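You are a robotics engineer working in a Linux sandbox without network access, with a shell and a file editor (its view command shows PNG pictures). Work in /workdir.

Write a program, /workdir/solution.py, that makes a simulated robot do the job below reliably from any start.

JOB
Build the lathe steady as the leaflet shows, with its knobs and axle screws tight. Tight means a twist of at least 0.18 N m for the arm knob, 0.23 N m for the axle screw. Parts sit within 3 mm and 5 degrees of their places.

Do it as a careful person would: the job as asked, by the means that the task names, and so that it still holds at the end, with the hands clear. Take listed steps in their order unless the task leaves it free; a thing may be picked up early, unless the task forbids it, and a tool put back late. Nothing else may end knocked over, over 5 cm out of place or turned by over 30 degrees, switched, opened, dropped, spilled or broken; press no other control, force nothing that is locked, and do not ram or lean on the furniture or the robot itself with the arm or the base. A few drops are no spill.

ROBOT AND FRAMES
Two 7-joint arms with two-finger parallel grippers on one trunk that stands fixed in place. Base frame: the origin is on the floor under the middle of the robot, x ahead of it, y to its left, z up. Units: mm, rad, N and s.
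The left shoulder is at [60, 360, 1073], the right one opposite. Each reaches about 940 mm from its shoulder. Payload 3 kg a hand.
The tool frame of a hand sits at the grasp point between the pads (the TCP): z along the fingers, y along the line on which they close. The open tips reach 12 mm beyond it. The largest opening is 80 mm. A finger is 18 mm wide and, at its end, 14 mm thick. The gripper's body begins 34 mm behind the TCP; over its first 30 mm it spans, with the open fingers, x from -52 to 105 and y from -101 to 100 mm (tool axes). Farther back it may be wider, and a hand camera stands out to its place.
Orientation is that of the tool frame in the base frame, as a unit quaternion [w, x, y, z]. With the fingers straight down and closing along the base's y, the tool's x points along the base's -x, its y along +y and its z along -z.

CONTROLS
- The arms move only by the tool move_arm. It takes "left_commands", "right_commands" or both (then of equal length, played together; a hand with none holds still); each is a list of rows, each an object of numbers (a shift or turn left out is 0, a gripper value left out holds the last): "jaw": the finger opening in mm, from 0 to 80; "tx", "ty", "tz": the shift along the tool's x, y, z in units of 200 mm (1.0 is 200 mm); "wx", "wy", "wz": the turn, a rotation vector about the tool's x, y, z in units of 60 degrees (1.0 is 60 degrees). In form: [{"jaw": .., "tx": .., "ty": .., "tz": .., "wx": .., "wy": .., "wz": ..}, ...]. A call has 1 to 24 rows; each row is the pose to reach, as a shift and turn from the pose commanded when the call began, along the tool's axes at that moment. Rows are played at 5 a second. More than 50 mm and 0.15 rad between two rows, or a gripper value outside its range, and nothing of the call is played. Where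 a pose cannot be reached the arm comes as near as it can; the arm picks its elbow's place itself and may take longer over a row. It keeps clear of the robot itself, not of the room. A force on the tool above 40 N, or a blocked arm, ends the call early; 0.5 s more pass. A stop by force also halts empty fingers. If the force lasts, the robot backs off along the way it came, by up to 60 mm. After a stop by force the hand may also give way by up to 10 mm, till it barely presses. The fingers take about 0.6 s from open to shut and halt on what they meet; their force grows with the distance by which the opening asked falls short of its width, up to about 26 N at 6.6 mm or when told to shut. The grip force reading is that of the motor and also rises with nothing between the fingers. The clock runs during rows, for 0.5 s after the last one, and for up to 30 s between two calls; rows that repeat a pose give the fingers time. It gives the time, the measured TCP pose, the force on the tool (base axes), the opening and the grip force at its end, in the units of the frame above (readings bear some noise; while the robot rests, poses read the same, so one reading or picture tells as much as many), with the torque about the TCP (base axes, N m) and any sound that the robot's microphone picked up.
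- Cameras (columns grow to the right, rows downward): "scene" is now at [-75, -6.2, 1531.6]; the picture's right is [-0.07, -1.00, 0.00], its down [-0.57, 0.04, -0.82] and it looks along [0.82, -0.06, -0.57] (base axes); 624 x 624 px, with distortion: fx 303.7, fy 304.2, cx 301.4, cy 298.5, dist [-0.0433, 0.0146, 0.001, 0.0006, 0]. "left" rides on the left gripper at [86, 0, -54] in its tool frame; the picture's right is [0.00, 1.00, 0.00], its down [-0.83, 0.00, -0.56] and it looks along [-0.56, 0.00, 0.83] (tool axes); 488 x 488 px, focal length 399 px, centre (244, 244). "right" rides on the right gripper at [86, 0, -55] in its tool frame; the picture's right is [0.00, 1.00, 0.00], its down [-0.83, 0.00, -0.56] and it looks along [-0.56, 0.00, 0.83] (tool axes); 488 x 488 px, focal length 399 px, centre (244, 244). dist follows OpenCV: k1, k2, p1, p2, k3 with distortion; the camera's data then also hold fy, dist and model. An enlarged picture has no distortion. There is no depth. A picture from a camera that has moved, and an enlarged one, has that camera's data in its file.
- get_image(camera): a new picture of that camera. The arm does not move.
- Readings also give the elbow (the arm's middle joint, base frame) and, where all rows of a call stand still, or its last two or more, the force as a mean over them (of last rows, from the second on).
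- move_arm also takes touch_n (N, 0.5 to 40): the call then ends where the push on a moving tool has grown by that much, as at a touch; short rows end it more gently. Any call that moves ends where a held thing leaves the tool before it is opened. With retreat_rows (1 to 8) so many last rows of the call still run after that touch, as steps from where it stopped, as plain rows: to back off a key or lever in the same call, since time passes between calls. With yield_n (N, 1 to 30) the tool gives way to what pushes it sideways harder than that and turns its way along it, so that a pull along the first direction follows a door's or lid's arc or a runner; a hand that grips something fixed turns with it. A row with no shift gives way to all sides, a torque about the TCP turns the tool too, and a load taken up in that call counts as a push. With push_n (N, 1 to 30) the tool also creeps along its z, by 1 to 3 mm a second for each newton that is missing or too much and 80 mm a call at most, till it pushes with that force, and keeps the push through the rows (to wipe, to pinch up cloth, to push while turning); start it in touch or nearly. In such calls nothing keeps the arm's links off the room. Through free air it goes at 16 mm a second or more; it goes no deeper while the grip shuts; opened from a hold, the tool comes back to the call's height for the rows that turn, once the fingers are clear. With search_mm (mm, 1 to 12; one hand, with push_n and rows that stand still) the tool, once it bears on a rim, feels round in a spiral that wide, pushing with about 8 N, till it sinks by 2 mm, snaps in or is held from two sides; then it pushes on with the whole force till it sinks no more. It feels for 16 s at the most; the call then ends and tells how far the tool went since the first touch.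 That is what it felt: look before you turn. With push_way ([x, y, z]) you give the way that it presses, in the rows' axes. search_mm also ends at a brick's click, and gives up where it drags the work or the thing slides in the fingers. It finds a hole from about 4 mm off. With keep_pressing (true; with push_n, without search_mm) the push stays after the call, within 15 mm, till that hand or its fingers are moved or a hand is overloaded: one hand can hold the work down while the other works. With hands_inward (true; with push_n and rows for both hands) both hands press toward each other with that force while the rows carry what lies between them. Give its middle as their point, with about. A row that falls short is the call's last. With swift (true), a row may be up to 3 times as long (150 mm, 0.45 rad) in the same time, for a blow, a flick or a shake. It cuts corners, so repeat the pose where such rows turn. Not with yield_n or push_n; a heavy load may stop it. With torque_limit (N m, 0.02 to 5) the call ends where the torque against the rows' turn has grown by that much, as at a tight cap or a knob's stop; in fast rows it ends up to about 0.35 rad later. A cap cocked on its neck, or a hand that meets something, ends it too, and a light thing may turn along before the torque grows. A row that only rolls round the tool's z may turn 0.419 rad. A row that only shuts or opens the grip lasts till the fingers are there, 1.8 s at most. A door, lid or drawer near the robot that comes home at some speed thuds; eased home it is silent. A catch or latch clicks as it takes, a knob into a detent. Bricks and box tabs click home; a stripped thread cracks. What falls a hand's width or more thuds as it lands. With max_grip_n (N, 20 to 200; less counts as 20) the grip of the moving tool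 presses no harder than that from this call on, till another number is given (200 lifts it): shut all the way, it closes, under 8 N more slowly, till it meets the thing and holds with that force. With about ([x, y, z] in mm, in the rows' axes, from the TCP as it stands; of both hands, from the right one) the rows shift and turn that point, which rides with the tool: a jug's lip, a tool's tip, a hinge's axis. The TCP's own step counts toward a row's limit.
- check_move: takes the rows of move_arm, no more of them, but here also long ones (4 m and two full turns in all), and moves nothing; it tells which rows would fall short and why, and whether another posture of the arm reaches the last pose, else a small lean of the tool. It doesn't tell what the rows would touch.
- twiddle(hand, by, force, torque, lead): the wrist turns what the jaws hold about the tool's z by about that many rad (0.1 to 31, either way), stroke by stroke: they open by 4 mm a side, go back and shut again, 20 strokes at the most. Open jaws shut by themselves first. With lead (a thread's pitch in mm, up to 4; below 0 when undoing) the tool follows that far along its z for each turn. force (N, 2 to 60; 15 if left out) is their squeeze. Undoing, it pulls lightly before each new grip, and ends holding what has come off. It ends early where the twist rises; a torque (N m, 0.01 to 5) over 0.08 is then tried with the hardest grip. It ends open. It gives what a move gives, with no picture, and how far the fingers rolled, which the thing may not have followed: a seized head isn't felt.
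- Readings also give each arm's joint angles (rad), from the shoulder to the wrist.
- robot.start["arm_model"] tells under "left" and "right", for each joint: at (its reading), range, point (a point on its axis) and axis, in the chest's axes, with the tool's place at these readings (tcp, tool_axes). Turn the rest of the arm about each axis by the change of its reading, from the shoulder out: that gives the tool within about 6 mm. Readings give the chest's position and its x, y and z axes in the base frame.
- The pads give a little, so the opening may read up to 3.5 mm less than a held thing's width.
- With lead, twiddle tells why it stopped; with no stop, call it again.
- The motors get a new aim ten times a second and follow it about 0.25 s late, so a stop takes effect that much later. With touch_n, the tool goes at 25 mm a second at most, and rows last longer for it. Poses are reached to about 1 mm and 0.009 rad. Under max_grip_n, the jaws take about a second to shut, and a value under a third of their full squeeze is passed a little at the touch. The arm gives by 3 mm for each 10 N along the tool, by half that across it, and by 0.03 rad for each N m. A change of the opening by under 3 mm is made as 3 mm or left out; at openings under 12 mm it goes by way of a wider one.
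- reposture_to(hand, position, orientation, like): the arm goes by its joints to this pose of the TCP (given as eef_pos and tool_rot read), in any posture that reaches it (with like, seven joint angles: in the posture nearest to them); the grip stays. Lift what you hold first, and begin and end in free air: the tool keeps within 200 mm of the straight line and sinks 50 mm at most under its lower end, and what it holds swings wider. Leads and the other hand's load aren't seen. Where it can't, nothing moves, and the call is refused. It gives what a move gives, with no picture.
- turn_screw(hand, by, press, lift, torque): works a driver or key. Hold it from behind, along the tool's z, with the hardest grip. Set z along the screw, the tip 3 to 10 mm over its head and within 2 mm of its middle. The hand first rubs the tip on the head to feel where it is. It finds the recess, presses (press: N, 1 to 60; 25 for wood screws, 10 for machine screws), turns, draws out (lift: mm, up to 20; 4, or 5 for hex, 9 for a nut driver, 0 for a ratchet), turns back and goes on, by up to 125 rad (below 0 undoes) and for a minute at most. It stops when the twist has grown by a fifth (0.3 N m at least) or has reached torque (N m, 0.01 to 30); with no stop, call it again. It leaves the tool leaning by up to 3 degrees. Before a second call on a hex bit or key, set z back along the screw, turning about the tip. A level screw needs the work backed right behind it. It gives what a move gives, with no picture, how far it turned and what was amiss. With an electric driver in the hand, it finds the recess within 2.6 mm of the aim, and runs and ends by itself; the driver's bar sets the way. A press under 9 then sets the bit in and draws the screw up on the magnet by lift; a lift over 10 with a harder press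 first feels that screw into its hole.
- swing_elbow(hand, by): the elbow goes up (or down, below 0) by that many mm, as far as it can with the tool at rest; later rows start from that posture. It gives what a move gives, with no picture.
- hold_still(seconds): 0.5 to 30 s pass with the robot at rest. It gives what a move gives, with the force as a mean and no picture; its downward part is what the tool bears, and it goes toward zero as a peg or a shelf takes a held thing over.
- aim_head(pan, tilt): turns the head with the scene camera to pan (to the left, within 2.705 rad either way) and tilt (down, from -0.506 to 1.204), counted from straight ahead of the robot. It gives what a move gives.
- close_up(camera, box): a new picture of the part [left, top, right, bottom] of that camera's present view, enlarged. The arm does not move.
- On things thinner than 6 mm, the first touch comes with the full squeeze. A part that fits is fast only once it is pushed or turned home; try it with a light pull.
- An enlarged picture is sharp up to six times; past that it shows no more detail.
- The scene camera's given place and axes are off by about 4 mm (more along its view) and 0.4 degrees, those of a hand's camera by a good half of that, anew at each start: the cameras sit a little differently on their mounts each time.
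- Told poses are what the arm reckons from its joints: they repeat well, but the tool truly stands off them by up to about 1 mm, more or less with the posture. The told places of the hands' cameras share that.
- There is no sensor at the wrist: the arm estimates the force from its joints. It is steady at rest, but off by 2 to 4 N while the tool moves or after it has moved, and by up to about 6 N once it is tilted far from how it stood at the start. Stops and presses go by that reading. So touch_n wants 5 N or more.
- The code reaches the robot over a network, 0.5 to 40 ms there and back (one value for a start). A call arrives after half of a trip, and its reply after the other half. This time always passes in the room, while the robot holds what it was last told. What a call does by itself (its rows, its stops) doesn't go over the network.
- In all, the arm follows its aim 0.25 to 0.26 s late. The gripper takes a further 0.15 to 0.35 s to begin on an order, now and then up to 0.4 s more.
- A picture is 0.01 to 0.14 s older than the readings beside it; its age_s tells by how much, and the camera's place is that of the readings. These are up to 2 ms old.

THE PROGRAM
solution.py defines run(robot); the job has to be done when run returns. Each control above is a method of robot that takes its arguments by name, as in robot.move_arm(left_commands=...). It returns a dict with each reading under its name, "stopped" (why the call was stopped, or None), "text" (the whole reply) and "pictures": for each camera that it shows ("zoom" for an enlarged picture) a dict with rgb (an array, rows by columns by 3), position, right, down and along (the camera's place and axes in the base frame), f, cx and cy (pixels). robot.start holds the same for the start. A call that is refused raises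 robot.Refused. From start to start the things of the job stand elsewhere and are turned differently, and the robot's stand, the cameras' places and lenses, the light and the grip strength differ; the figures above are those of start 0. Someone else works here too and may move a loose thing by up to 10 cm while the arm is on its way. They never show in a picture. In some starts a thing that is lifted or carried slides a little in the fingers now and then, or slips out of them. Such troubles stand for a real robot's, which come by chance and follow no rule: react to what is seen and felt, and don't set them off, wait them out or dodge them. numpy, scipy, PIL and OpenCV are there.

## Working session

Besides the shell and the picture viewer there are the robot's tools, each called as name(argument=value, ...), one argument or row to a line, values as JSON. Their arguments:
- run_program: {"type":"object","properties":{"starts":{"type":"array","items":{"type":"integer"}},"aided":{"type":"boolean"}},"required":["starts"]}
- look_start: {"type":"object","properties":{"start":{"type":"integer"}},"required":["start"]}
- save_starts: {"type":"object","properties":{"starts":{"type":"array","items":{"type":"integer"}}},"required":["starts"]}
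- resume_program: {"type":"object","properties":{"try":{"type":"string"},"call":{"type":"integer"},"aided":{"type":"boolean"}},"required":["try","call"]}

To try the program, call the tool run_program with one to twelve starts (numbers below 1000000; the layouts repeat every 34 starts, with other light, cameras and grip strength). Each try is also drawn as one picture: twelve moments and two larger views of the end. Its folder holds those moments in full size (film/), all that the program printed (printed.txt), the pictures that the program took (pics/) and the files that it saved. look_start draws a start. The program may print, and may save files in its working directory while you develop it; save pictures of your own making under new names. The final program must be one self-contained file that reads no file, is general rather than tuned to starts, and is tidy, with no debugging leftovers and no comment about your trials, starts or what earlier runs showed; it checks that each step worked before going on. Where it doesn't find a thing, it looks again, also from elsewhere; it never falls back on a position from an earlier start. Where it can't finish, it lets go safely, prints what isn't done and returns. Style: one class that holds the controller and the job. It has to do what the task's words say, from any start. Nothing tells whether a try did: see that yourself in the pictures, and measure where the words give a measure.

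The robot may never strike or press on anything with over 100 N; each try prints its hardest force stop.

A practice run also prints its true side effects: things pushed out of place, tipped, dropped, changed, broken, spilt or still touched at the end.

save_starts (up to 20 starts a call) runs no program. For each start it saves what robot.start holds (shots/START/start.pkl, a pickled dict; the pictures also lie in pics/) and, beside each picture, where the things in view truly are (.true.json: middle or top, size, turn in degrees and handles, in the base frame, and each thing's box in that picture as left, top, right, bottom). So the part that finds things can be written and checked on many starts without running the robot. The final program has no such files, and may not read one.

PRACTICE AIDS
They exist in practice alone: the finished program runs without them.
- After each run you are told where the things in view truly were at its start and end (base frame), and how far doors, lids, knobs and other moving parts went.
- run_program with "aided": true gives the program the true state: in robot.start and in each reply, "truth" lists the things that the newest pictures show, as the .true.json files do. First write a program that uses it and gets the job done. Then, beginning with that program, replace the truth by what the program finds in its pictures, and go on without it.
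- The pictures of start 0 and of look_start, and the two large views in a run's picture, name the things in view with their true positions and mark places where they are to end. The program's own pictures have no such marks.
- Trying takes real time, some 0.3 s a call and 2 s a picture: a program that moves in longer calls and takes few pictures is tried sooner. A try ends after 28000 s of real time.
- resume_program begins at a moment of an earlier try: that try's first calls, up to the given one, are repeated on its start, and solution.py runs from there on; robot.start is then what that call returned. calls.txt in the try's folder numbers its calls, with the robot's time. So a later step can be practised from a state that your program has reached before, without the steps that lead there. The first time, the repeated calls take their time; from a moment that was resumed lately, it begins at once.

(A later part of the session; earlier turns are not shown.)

```bash
cd /workdir; wc -l src/*.py; cat mk.sh; cat src/d_space.py
```

```text
   171 src/a_geo.py
    81 src/b_models.py
   252 src/c_fit.py
   111 src/d_space.py
   268 src/e_find.py
   320 src/f_plan.py
   952 src/g_ctrl.py
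  2155 total
cat src/[a-g]_*.py devtail.py $1 > solution.py
# ---------------------------------------------------------------- reach

SHOULDERS = {"left": np.array([60.0, 360.0, 1073.0]), "right": np.array([60.0, -360.0, 1073.0])}
SIDES = {"left": 1, "right": -1}
UPPER_ARM, FOREARM, FOREARM_KINK, WRIST_OFFSET, HAND_LENGTH = 326.6, 392.8, 0.212, 88.0, 207.0
ROLL_MIDDLE, ROLL_RANGE = -0.785, 2.862


def posture(hand, frames):
    """Shoulder-to-wrist distance, wrist bend, last joint's angle and forearm twist for tool poses, with the elbow up."""
    axis = frames[..., :3, 2]
    back = frames[..., :3, 3] - HAND_LENGTH * axis - SHOULDERS[hand]
    forearm = units(back * [1, 1, 0])
    for _ in range(4):
        offset = units(forearm - (forearm * axis).sum(-1, keepdims=True) * axis)
        wrist = back - WRIST_OFFSET * offset
        stretch = np.linalg.norm(wrist, axis=-1, keepdims=True)
        corner = np.arccos(np.clip((stretch ** 2 + FOREARM ** 2 - UPPER_ARM ** 2) / (2 * stretch * FOREARM), -1, 1))
        pitch = np.arcsin(wrist[..., 2:] / stretch) - corner - FOREARM_KINK
        forearm = np.cos(pitch) * units(wrist * [1, 1, 0]) + np.sin(pitch) * UP
    roll = np.arctan2(-(offset * frames[..., :3, 1]).sum(-1), -(offset * frames[..., :3, 0]).sum(-1))
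    bend = np.arccos(np.clip((forearm * axis).sum(-1), -1, 1))
    twist = np.arccos((units(np.cross(UP, wrist)) * units(np.cross(forearm, axis))).sum(-1))
    return stretch[..., 0], bend, ROLL_MIDDLE + wrap(SIDES[hand] * roll - ROLL_MIDDLE), twist


def strain(hand, frames):
    """Cost of coming near the arm's limits; infinite beyond them."""
    stretch, bend, roll, twist = posture(hand, frames)
    nearness = np.maximum([(stretch - 685) / 25, (0.7 - bend) / 0.3, (np.abs(roll - ROLL_MIDDLE) - 2.3) / 0.4, (twist - 1.7) / 0.55], 0)
    return np.where(nearness.max(0) > 1, np.inf, (nearness ** 2).sum(0))


def attitude(frame):
    """The yaw and the lean (as a level vector) that give this frame through tool_pose."""
    tilt = swing(-UP, frame[:3, 2])
    return bearing(-(turn(-tilt) @ frame[:3, 0])), np.cross(UP, tilt)


def sweep(hand, start, end, roll):
    """Tool poses from start to end, four to a row, along which the last joint turns evenly from its angle `roll`."""
    leans, rolls = [attitude(frame)[1] for frame in (start, end)], posture(hand, np.array([start, end]))[2]
    rolls[0] = roll + wrap(rolls[0] - roll)

    def poses(shares):
        mixed = np.c_[1 - shares, shares]
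        frames = np.array([tool_pose(position, 0.0, np.linalg.norm(lean), bearing(lean))
                           for position, lean in zip(mixed @ [start[:3, 3], end[:3, 3]], mixed @ leans)])
        return frames @ [level_pose((0, 0, 0), spin) for spin in SIDES[hand] * (posture(hand, frames)[2] - mixed @ rolls)]

    shares = np.linspace(0, 1, 61)
    steps = np.diff(poses(shares), axis=0)
    rows = np.maximum(np.linalg.norm(steps[:, :3, 3], axis=1) / 44, np.linalg.norm(steps[:, :3, :3], axis=(1, 2)) / 0.18)
    rows = np.r_[0, np.cumsum(rows + 1e-6)]
    return poses(np.interp(np.linspace(0, rows[-1], 4 * int(np.ceil(rows[-1])) + 1), rows, shares))


# ---------------------------------------------------------------- free space

MAP_CORNER, MAP_SIZE = np.array([400, -900]), (800, 1700)
HAND_BOXES = (((-20, -100, -104), (20, 100, -34)), ((-52, -16, -80), (-31, 16, -42)),
              ((24, -14, -80), (70, 14, -62)), ((70, -15, -78), (103, 15, -44)))
HAND = np.vstack([*[shell(low, high, 13) for low, high in HAND_BOXES],
                  *[circle(44 if z > -150 else 58, z, corners=20) for z in range(-105, -280, -22)]])
HAND_CORNERS = np.vstack([shell(low, high, 999) for low, high in HAND_BOXES])


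@cache
def fingers(inner, opening, spacing=3.6):
    """Points around the room that the fingers pass while they close from an opening to an inner width."""
    points = shell((-9, 0, -33), (9, 14 + (opening - inner) / 2, 12), spacing)
    points = points[(points[:, 2] > 4) | (np.abs(points[:, 0]) > 8.9) & ((points[:, 1] == 0) | (points[:, 1] == points[:, 1].max()))]
    points[:, 1] += inner / 2 + (points[:, 1] > 0) * np.maximum(-8 - points[:, 2], 0) * 0.8
    return np.vstack([points, points * [1, -1, 1]])


def finger_blocks(opening):
    return [block(18.5, thick, low, high, (0, side * (opening + thick + 1) / 2))
            for side in (1, -1) for thick, low, high in ((14, -8, 12.5), (32, -34, -8))]


def build_up(heights, solids):
    """A copy of a height map with solids standing on it."""
    heights = heights.copy()
    for solid in solids:
        corners = solid.cloud[:, :2] - MAP_CORNER
        low = np.clip(corners.min(0).astype(int) - 2, 0, np.array(MAP_SIZE) - 1)
        high = np.clip(corners.max(0).astype(int) + 3, low + 1, MAP_SIZE)
        mask = np.zeros(high - low, np.uint8)
        paint(mask, (corners - low)[:, ::-1])
        if getattr(solid, "bore", 0):
            paint(mask, (apply(solid.frame, circle(solid.bore, 0))[:, :2] - MAP_CORNER - low)[:, ::-1], 0)
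        patch = heights[low[0]:high[0], low[1]:high[1]]
        patch[mask > 0] = np.maximum(patch[mask > 0], solid.cloud[:, 2].max())
    return heights


def widen(heights, margin):
    return cv2.dilate(heights, cv2.getStructuringElement(cv2.MORPH_ELLIPSE, (2 * margin + 1,) * 2))


def height_at(heights, points):
    cells = np.clip(np.rint(points[..., :2] - MAP_CORNER).astype(int), 0, np.array(MAP_SIZE) - 1)
    return heights[cells[..., 0], cells[..., 1]]


def headroom(heights, frames, points):
    """How far points that ride on frames stay above a height map."""
    world = points @ np.swapaxes(frames[..., :3, :3], -1, -2) + frames[..., None, :3, 3]
    return (world[..., 2] - height_at(heights, world)).min(-1)
```

```bash
cd /workdir; cat src/f_plan.py
```

```text
# ---------------------------------------------------------------- ways to hold a part

# width: between the pads; span: the stretch of the part's height that the pads may bear on, of which they need `least`;
# tcp: its height in a straight grip; twins: turns about z that leave the part alike; tilt: the most (degrees) between
# fingers and axis; entry: the height over its seat at which the part meets its peg or hole; drop: a fall that it takes.
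HOLDS = {
    "foot": Bag(width=28.0, span=(5, 29), least=8, tcp=21.0, twins=2, tilt=36, entry=16.0, drop=2.0),
    "arm": Bag(width=28.0, span=(0.5, 11.5), least=3.5, tcp=16.7, twins=1, tilt=28, entry=28.0, drop=2.0),
    "washer": Bag(width=26.0, span=(0.5, 8.5), least=3.5, tcp=13.5, twins=24, tilt=55, entry=16.0, drop=3.0),
    "knob": Bag(width=28.5, span=(10, 21), least=5, tcp=19.0, twins=6, tilt=136, entry=7.0, drop=0.8),
    "axle": Bag(width=12.0, span=(12, 29), least=7, tcp=27.0, twins=24, tilt=136, entry=6.0, drop=0.8),
    "wheel": Bag(width=38.0, span=(2.5, 15.5), least=5, tcp=17.0, twins=24, tilt=55, entry=19.0, drop=3.0),
    "screw": Bag(width=5.7, span=(7, 34), least=9, tcp=28.0, twins=24, tilt=118, entry=35.5, drop=3.0),
}
FINGERS_DOWN, KEY_GRIP, KEY_DEPTH = np.diag([-1.0, 1.0, -1.0]), 106.0, 41.0
RING_LANE = (cylinder(129, 0, 30), block(68, 148, 0, 30, (-120, 0)))
CLEARANCES = ((4, 16, 0.0), (2, 12, 0.7), (1, 8, 2.0), (0, 5, 5.0))  # free margin, extra opening, cost


def make_grip(rotation, anchor, spot, width, cost=0.0, family=None, across=True):
    """A grip: `part` is the part's pose in the tool frame, with its point `anchor` at a spot (x, z) of the pads.

    With a direct grip the part can be mounted, and is let go `rise` above its seat. `doubt` is the play that
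    the pads leave to the part.
    """
    part = pose(np.array([spot[0], 0, spot[1]]) - rotation @ anchor, rotation)
    return Bag(part=part, tool=inverse(part), width=width, cost=cost, family=family, across=across, direct=False, rise=0.0,
               doubt=[1.5, 0.1, 1.5, 0.01, 0.05, 0.01])


def bearing_length(kind, grip, anchor, spin):
    """The length on which the pads bear on the part, or zero if a wider piece of it is in the hand's way."""
    hold, points = HOLDS[kind], apply(grip.part, MODELS[kind].skin)
    beside = (np.abs(points[:, 1]) > grip.width / 2 + 0.6) & (np.abs(points[:, 0]) < 9.2) & (points[:, 2] < 12.5)
    if beside.any() or points[:, 2].min() < -31:
        return 0.0
    lengths = []
    for x in (-5.7, 5.7) if kind == "knob" and not spin else (anchor[0],):
        line = apply(grip.part, np.linspace([x, 0, hold.span[0]], [x, 0, hold.span[1]], 40))
        lengths.append(((np.abs(line[:, 0]) < 8.3) & (line[:, 2] > -4.5) & (line[:, 2] < 11)).mean() * np.ptp(hold.span))
    return min(lengths)


def grips_across(kind):
    """Grips that close across the part's axis."""
    hold, found = HOLDS[kind], []
    middle = np.mean(hold.span)
    anchors = {"arm": [(x, 0, middle) for x in (0, -16, 16)], "foot": [(x, 0, middle) for x in (0, -20, 20)],
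               "screw": [(0, 0, middle + z) for z in (-2, -1, 0, 1, 2)]}.get(kind, [(0, 0, middle)])
    for tilt, spin, anchor in product(range(-135, 136, 9), {"arm": (0, 180), "knob": (0, 30)}.get(kind, (0,)), anchors):
        if abs(tilt) > hold.tilt:
            continue
        rotation = turn([0, deg(tilt), 0]) @ FINGERS_DOWN @ turn(UP * deg(spin))
        depths = (3.5, 6, 7.8, 9.5, 11, 12.5) if tilt else hold.tcp - middle + np.array([0, 1.5, 3, 5, 8])
        for spot in product((0,) if kind in BARS else (0, -3, 3, -6, 6), depths):
            grip = make_grip(rotation, anchor, spot, 31.6 if spin == 30 else hold.width, 0.0, (tilt, spin))
            length = bearing_length(kind, grip, anchor, spin)
            if length < hold.least:
                continue
            grip.cost = (4 * hold.least / length + 0.1 * abs(spot[0]) + 0.03 * abs(anchor[0]) + 0.5 * (spin == 30)
                         + 0.03 * abs(tilt) * (kind != "screw"))
            if kind == "screw":
                depth = min(9.0, apply(grip.tool, fingers(0, 0, 99))[:, 2].min() - 1.3)
                grip.direct, grip.rise = depth > 5.5 and 25 < abs(tilt) < 65, hold.entry - depth
                grip.cost += (0.3 * (9 - depth) + 1.5 * (tilt > 0)) * grip.direct
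            else:
                grip.direct = not tilt and not spot[0] and spin != 30
                grip.cost += 0.1 * spot[1] * grip.direct
                if grip.direct:
                    grip.doubt = [1.5, 0.1, 1.5, 0.003, 0.02, 0.003] if kind in BARS else [0.3, 0.1, 2, 0.003, 0.01, 0.01]
            found.append(grip)
    return found


def grips_on_flange(kind):
    """Grips that close across the flange of a lying part."""
    flange = MODELS[kind].solids[1]
    return [make_grip(turn([0, deg(tilt), 0]) @ FINGERS_DOWN, flange.frame[:3, 3], spot, 2 * flange.half[0],
                      6 + 0.2 * abs(spot[0]) + 0.2 * spot[1], (tilt, 2), False)
            for tilt in (*range(45, 136, 9), *range(-135, -44, 9)) for spot in product((0, -3.5, 3.5, -6, 6), (6, 8, 9.5))]


def grips_along(kind):
    """Grips that close on the two ends of a lying part."""
    shape = MODELS[kind]
    return [make_grip(turn([deg(skew), 0, 0]), shape.middle, spot, shape.height, 8 + 0.2 * abs(spot[0]) + 0.2 * spot[1], (skew, 1), False)
            for skew in (*range(70, 111, 10), *range(-110, -69, 10)) for spot in product((0, -4, 4), (5, 6.5, 8))]


@cache
def grips(kind, direct=False):
    found = grips_across(kind) + (grips_on_flange(kind) + grips_along(kind) if kind in ("screw", "axle") else [])
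    return [grip for grip in found if grip.direct or not direct]


def ring_grips():
    """Grips on the ring's band, with one finger in the bore."""
    return [make_grip(FINGERS_DOWN @ turn(UP * (side * np.pi / 2 - a)), heading(a) * 96, (0, depth), 58.0, depth / 3)
            for a in deg(np.arange(-135, 136, 15)) for side in (1, -1) for depth in (17, 24)]


def head_grip():
    """The grip on a screw's head, with the fingertips."""
    head = MODELS["screw"].solids[-1]
    return make_grip(FINGERS_DOWN, UP * head.cloud[:, 2].min(), (0, 13), 2 * head.half[0])


def key_grip(frame):
    """The grip on the key's handle, from above, with the camera toward the robot's left."""
    grip = make_grip(FINGERS_DOWN @ turn(UP * np.pi * (frame[1, 0] > 0)), UP * KEY_GRIP, (0, 0), 20.0)
    grip.doubt = [1.5, 0.3, 1.5, 0.01, 0.04, 0.01]
    return grip


def within_reach(hand, frame, part, pivot, most):
    """The tool pose for the key's frame, leaned toward the robot as far as the reach asks and by `most` degrees at most."""
    axis = np.cross(frame[:3, 1] * np.sign(frame[0, 1]), UP)
    tools = [turned(frame, axis * lean, apply(frame, UP * pivot)) @ inverse(part) for lean in deg(np.arange(0, most + 0.1, 0.5))]
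    return next((tool for tool in tools if posture(hand, tool)[0] < 710), tools[-1])


def lies(frame):
    return abs(frame[2, 2]) < 0.7


def twins(kind, frame):
    """The poses in which a part looks as it does in this one. One that lies on its side may also be rolled a little."""
    count = HOLDS[kind].twins
    if count == 24 and tilt_of(frame) > 0.02:
        frame = pose(frame[:3, 3], turn(UP * bearing(frame[:3, 2])) @ turn([0, tilt_of(frame), 0]))
    spins = np.arange(count) * 360 / count
    if lies(frame):
        spins = np.add.outer(spins[::12 if count == 24 else 1], np.arange(-18, 19, 6)).ravel()
    return np.array([frame @ level_pose((0, 0, 0), spin) for spin in deg(spins)])


def nearest_twin(kind, frame, like):
    """The twin of a part's pose that is turned least against another pose."""
    if kind in DISCS and frame[:3, 2] @ like[:3, 2] < 0:
        frame = frame @ pose(2 * MODELS[kind].middle, turn([np.pi, 0, 0]))
    count, own = HOLDS[kind].twins, frame[:3, :3].T @ like[:3, :3]
    spin = np.arctan2(own[1, 0] - own[0, 1], own[0, 0] + own[1, 1])
    return frame @ level_pose((0, 0, 0), spin if count == 24 or lies(frame) else spin - wrap(spin, 2 * np.pi / count))


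# ---------------------------------------------------------------- planning

def margins(heights):
    """A height map widened by each margin that the planner asks about."""
    return {margin: widen(heights, margin) for margin in (0, 1, 2, 4, 7)}


def tightness(room, tools, width):
    """The cost of the lack of room around tool poses, and the opening that the fingers can have there."""
    cost, opening = np.full(len(tools), np.inf), np.zeros(len(tools))
    left = np.flatnonzero((headroom(room[0], tools, fingers(width, width + 5, 99)) > 0.7)
                          & (headroom(room[7], tools, HAND_CORNERS) > 3))
    for margin, extra, price in CLEARANCES:
        wide = min(80.0, width + extra)
        clear = headroom(room[margin], tools[left], fingers(width, wide)) > 0.7
        cost[left[clear]], opening[left[clear]], left = price, wide, left[~clear]
    clear = np.isfinite(cost)
    spare = headroom(room[7], tools[clear], HAND)
    cost[clear] += np.where(spare > 3, 1.5 * ramp(-spare, -12, -3), np.inf)
    return cost, opening


def stances(hand, frames, choices, room, rise=None, bias=None):
    """For each grip that has room at one of a part's twin poses, the best way: cost, tool pose and opening.

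    rise lifts the part (by default by the grip's own rise); bias adds a cost for tool poses.
    """
    if not choices:
        return {}
    tools = frames[None] @ np.array([grip.tool for grip in choices])[:, None]
    tools[..., 2, 3] += np.array([[grip.rise] for grip in choices]) if rise is None else rise
    which, _ = usable = np.nonzero((np.abs(tools[..., 2, 1]) < 0.36) & (tools[..., 2, 2] < -0.3))
    tools, widths = tools[usable], np.array([grip.width for grip in choices])[which]
    cost = (strain(hand, tools) * 3 + 0.2 * np.abs(posture(hand, tools)[2] + 0.4) + 8 * np.abs(tools[:, 2, 1])
            + 3 * (1 + tools[:, 2, 2]) + (bias(tools) if bias else 0))
    openings = np.zeros(len(tools))
    for width in np.unique(widths):
        group = np.isfinite(cost) & (widths == width)
        price, openings[group] = tightness(room, tools[group], float(width))
        cost[group] += price
    best = {}
    for index in np.argsort(cost)[:np.isfinite(cost).sum()]:
        grip = choices[which[index]]
        best.setdefault(id(grip), Bag(hand=hand, grip=grip, tool=tools[index], opening=openings[index], cost=cost[index]))
    return best


def pairings(picks, puts):
    """Plans made of a pick and a put with the same grip."""
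    return [Bag(pick=pick, put=puts[key], cost=pick.cost + pick.grip.cost + puts[key].cost)
            for key, pick in picks.items() if key in puts]


def cheapest(plans):
    return min(plans, key=lambda plan: plan.cost, default=None)


def varied(picks, each=4):
    """The best few picks of each family of grips."""
    families = {}
    for key, pick in sorted(picks.items(), key=lambda item: item[1].cost + item[1].grip.cost):
        families.setdefault(pick.grip.family, []).append((key, pick))
    return {key: pick for members in families.values() for key, pick in members[:each] + members[each::5]}


def resting_places(kind, tilt, board, heights, rank):
    """Poses in which a part can lie on level, free ground, in the order given by rank(middles)."""
    grid = [(x, y, 0) for x in (-178, -141, *range(-120, 101, 30)) for y in range(-480, 481, 25)]
    spots, wide, narrow, found = apply(board, grid), widen(heights, 7), -widen(-heights, 3), []
    for rotation in attitudes(kind, [tilt], 30):
        points = (MODELS[kind].skin - MODELS[kind].middle) @ rotation.T
        tops = height_at(wide, spots[:, None] + points).max(1)
        floors = height_at(narrow, spots[:, None] + points[points[:, 2] < points[:, 2].min() + 3]).min(1)
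        for spot, top in zip(spots[tops - floors < 1], tops[tops - floors < 1]):
            if abs(top - board[2, 3]) < BOARD_TOP + 1:
                found.append(centred(kind, np.r_[spot[:2], top - points[:, 2].min()], rotation))
    ranks = rank(np.array([apply(frame, MODELS[kind].middle) for frame in found]).reshape(-1, 3))
    return [found[index] for index in np.argsort(ranks)[:np.isfinite(ranks).sum()]]


def plan_setting_down(kind, picks, rests, room, bias, sequel):
    """The best way to take a part to one of the rests. sequel(rest) is the cost of going on from there."""
    plans = []
    for rest in rests[:900]:
        frames = twins(kind, rest)
        plan = cheapest(plan for hand, own in picks.items() for plan in pairings(
            own, stances(hand, frames, [pick.grip for pick in own.values()], room, HOLDS[kind].drop, bias)))
        if plan:
            plan.cost += sequel(rest)
            plans += [plan] if np.isfinite(plan.cost) else []
        if len(plans) >= (16 if kind in ("screw", *BARS) else 8):
            break
    return cheapest(plans)


def pushes(hand, thing, way, length, room, own, bias):
    """Ways to push a thing with shut fingers, `length` mm along a level direction. `own` is the thing's height map."""
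    points, tips = apply(thing.pose, MODELS[thing.kind].skin), fingers(0, 0)
    aim = points[points[:, 2] > points[:, 2].max() - 2].mean(0) * [1, 1, 0]
    leans = [(0, 0), *product(deg([20, 40]), bearing(aim - SHOULDERS[hand]) + deg([0, 60, -60, 120, -120]))]
    for yaw, (lean, toward) in product(bearing(way) + deg([0, 90, 180, 270]), leans):
        tool = tool_pose(aim, yaw, lean, toward)
        path = np.array([shifted(tool, way * step - tool[:3, 2] * [9, 9, 0]) for step in np.arange(-75, length, 3)])
        floors, tops = -headroom(room[2], path, tips), -headroom(own, path, tips)
        levels = np.maximum.accumulate(floors[::-1])[::-1] + 1.5
        for start in np.flatnonzero((tops < levels)[:20] & (tops.max() > levels + 4)[:20])[-1:]:
            lane = path[start:start + length // 3 + 2] + pose(UP * levels[start], np.zeros((3, 3))) * [[1], [1], [1], [0]]
            cost = 3 * strain(hand, lane).max() + lean + (levels[start] - points[:, 2].min()) / 10 + np.max(bias(lane[:1]))
            if np.isfinite(cost) and headroom(room[7], lane[::3], HAND).min() > 3:
                yield Bag(hand=hand, tool=lane[0], end=lane[-1], cost=cost)


def plan_push(thing, room, bias, sequel):
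    """The best push that brings a thing to where the cost sequel(pose) of going on is finite."""
    points, plans = apply(thing.pose, MODELS[thing.kind].skin), []
    own, ground = widen(build_up(np.zeros(MAP_SIZE, np.float32), solids_of([thing])), 3), terrain(room[0])
    for way in map(heading, deg(np.arange(0, 360, 22.5))):
        for length in (30, 60, 90, 120):
            lane = points + way * np.arange(3, length + 25, 3)[:, None, None]
            under = height_at(ground.narrow, lane)
            if (under > lane[..., 2] + 1.5).any() or under.min() < points[:, 2].min() - 25:
                break
            push = cheapest(push for hand in HANDS for push in pushes(hand, thing, way, length, room, own, bias))
            if push:
                push.cost += length / 40 + sequel(lowered(thing.kind, shifted(thing.pose, way * length), ground))
                plans += [push] if np.isfinite(push.cost) else []
    return cheapest(plans)


def seat_of(kind, index, fitted):
    """Where a part belongs, in the ring's frame. What sits on an arm's inner end follows that arm."""
    if kind == "foot":
        return level_pose([-134, 0, RING_TOP], np.pi / 2)
    stud = level_pose(heading(STUDS[index]) * STUD_RADIUS, STUDS[index])
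    arm = stud @ pose([-SLOT, 0, RING_TOP])
    if kind in ("arm", "washer", "knob"):
        return {"arm": arm, "washer": shifted(stud, UP * 30), "knob": shifted(stud, UP * 39)}[kind]
    seat = fitted.get(("arm", index), arm) @ pose([HOLE, 0, {"axle": 6, "wheel": 17, "screw": 0.5}[kind]])
    if kind == "screw":
        seat[:2, 3] = fitted.get(("wheel", index), seat)[:2, 3]
    return seat


def assembly(fitted, mute=lambda key: False):
    """The layers of the ring and of the parts on it, in the ring's frame, from the lowest up."""
    bare = [RING_TOP + sum(MODELS[kind].height for kind in ("arm", "washer") if (kind, index) in fitted) for index in range(3)]
    pegs = [cylinder(3, low, STUD_TOP, heading(a)[:2] * STUD_RADIUS, 0.8) for a, low in zip(STUDS, bare)]
    ring = [*MODELS["ring"].layers[:2], layer(*pegs, *MODELS["ring"].layers[2].solids[3:])]
    groups = [(key, frame, MODELS[key[0]].layers) for key, frame in fitted.items()] + [("ring", np.eye(4), ring)]
    layers = [layer(*[placed(frame, solid) for solid in part.solids], dark=part.dark, mute=mute(key),
                    marks=[(apply(frame, points), frame[:3, :3] @ facing) for points, facing in part.marks])
              for key, frame, parts in groups for part in parts]
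    return sorted(layers, key=lambda part: max(solid.cloud[:, 2].max() for solid in part.solids))


def ring_cost(frame, reach=790):
    """How hard the seats of a ring in this pose are to reach: 99 or more if one is beyond `reach`."""
    studs = apply(frame, [heading(a) * STUD_RADIUS for a in STUDS])
    axle = np.hypot(*(frame[:3, 3] - SHOULDERS["right"])[:2]) + STUD_RADIUS - SLOT + HOLE
    left, right = (np.hypot(*(studs - SHOULDERS[hand])[:, :2].T) for hand in HANDS)
    left, right, axle = (6 * ramp(span, 765, 800) ** 2 + 99 * (span > reach) for span in (left, right, axle))
    return np.minimum(left, 3 + right).sum() + axle


def ring_places(ring, home, board):
    """Poses close to the ring's first one in which every seat is within reach of a hand: (cost, pose), best first."""
    found = []
    for x, y, yaw in product(range(-45, 46, 5), range(-45, 46, 5), range(-27, 28, 3)):
        frame = level_pose(home[:3, 3] + [x, y, 0], bearing(home[:3, 0]) + deg(yaw))
        studs = apply(inverse(board) @ frame, [heading(a) * STUD_RADIUS for a in STUDS])
        moved = max(np.linalg.norm(apply(frame, point) - apply(home, point)) for point in ((0, 0, 0), (-12.5, 0, 0)))
        if moved < 44 and studs[:, 0].min() > -148 and ring_cost(frame) < 99:
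            away = np.linalg.norm(frame[:3, 3] - ring[:3, 3]) / 60 + abs(wrap(bearing(frame[:3, 0]) - bearing(ring[:3, 0])))
            found.append((ring_cost(frame) + away, frame))
    return sorted(found, key=lambda place: place[0])
```

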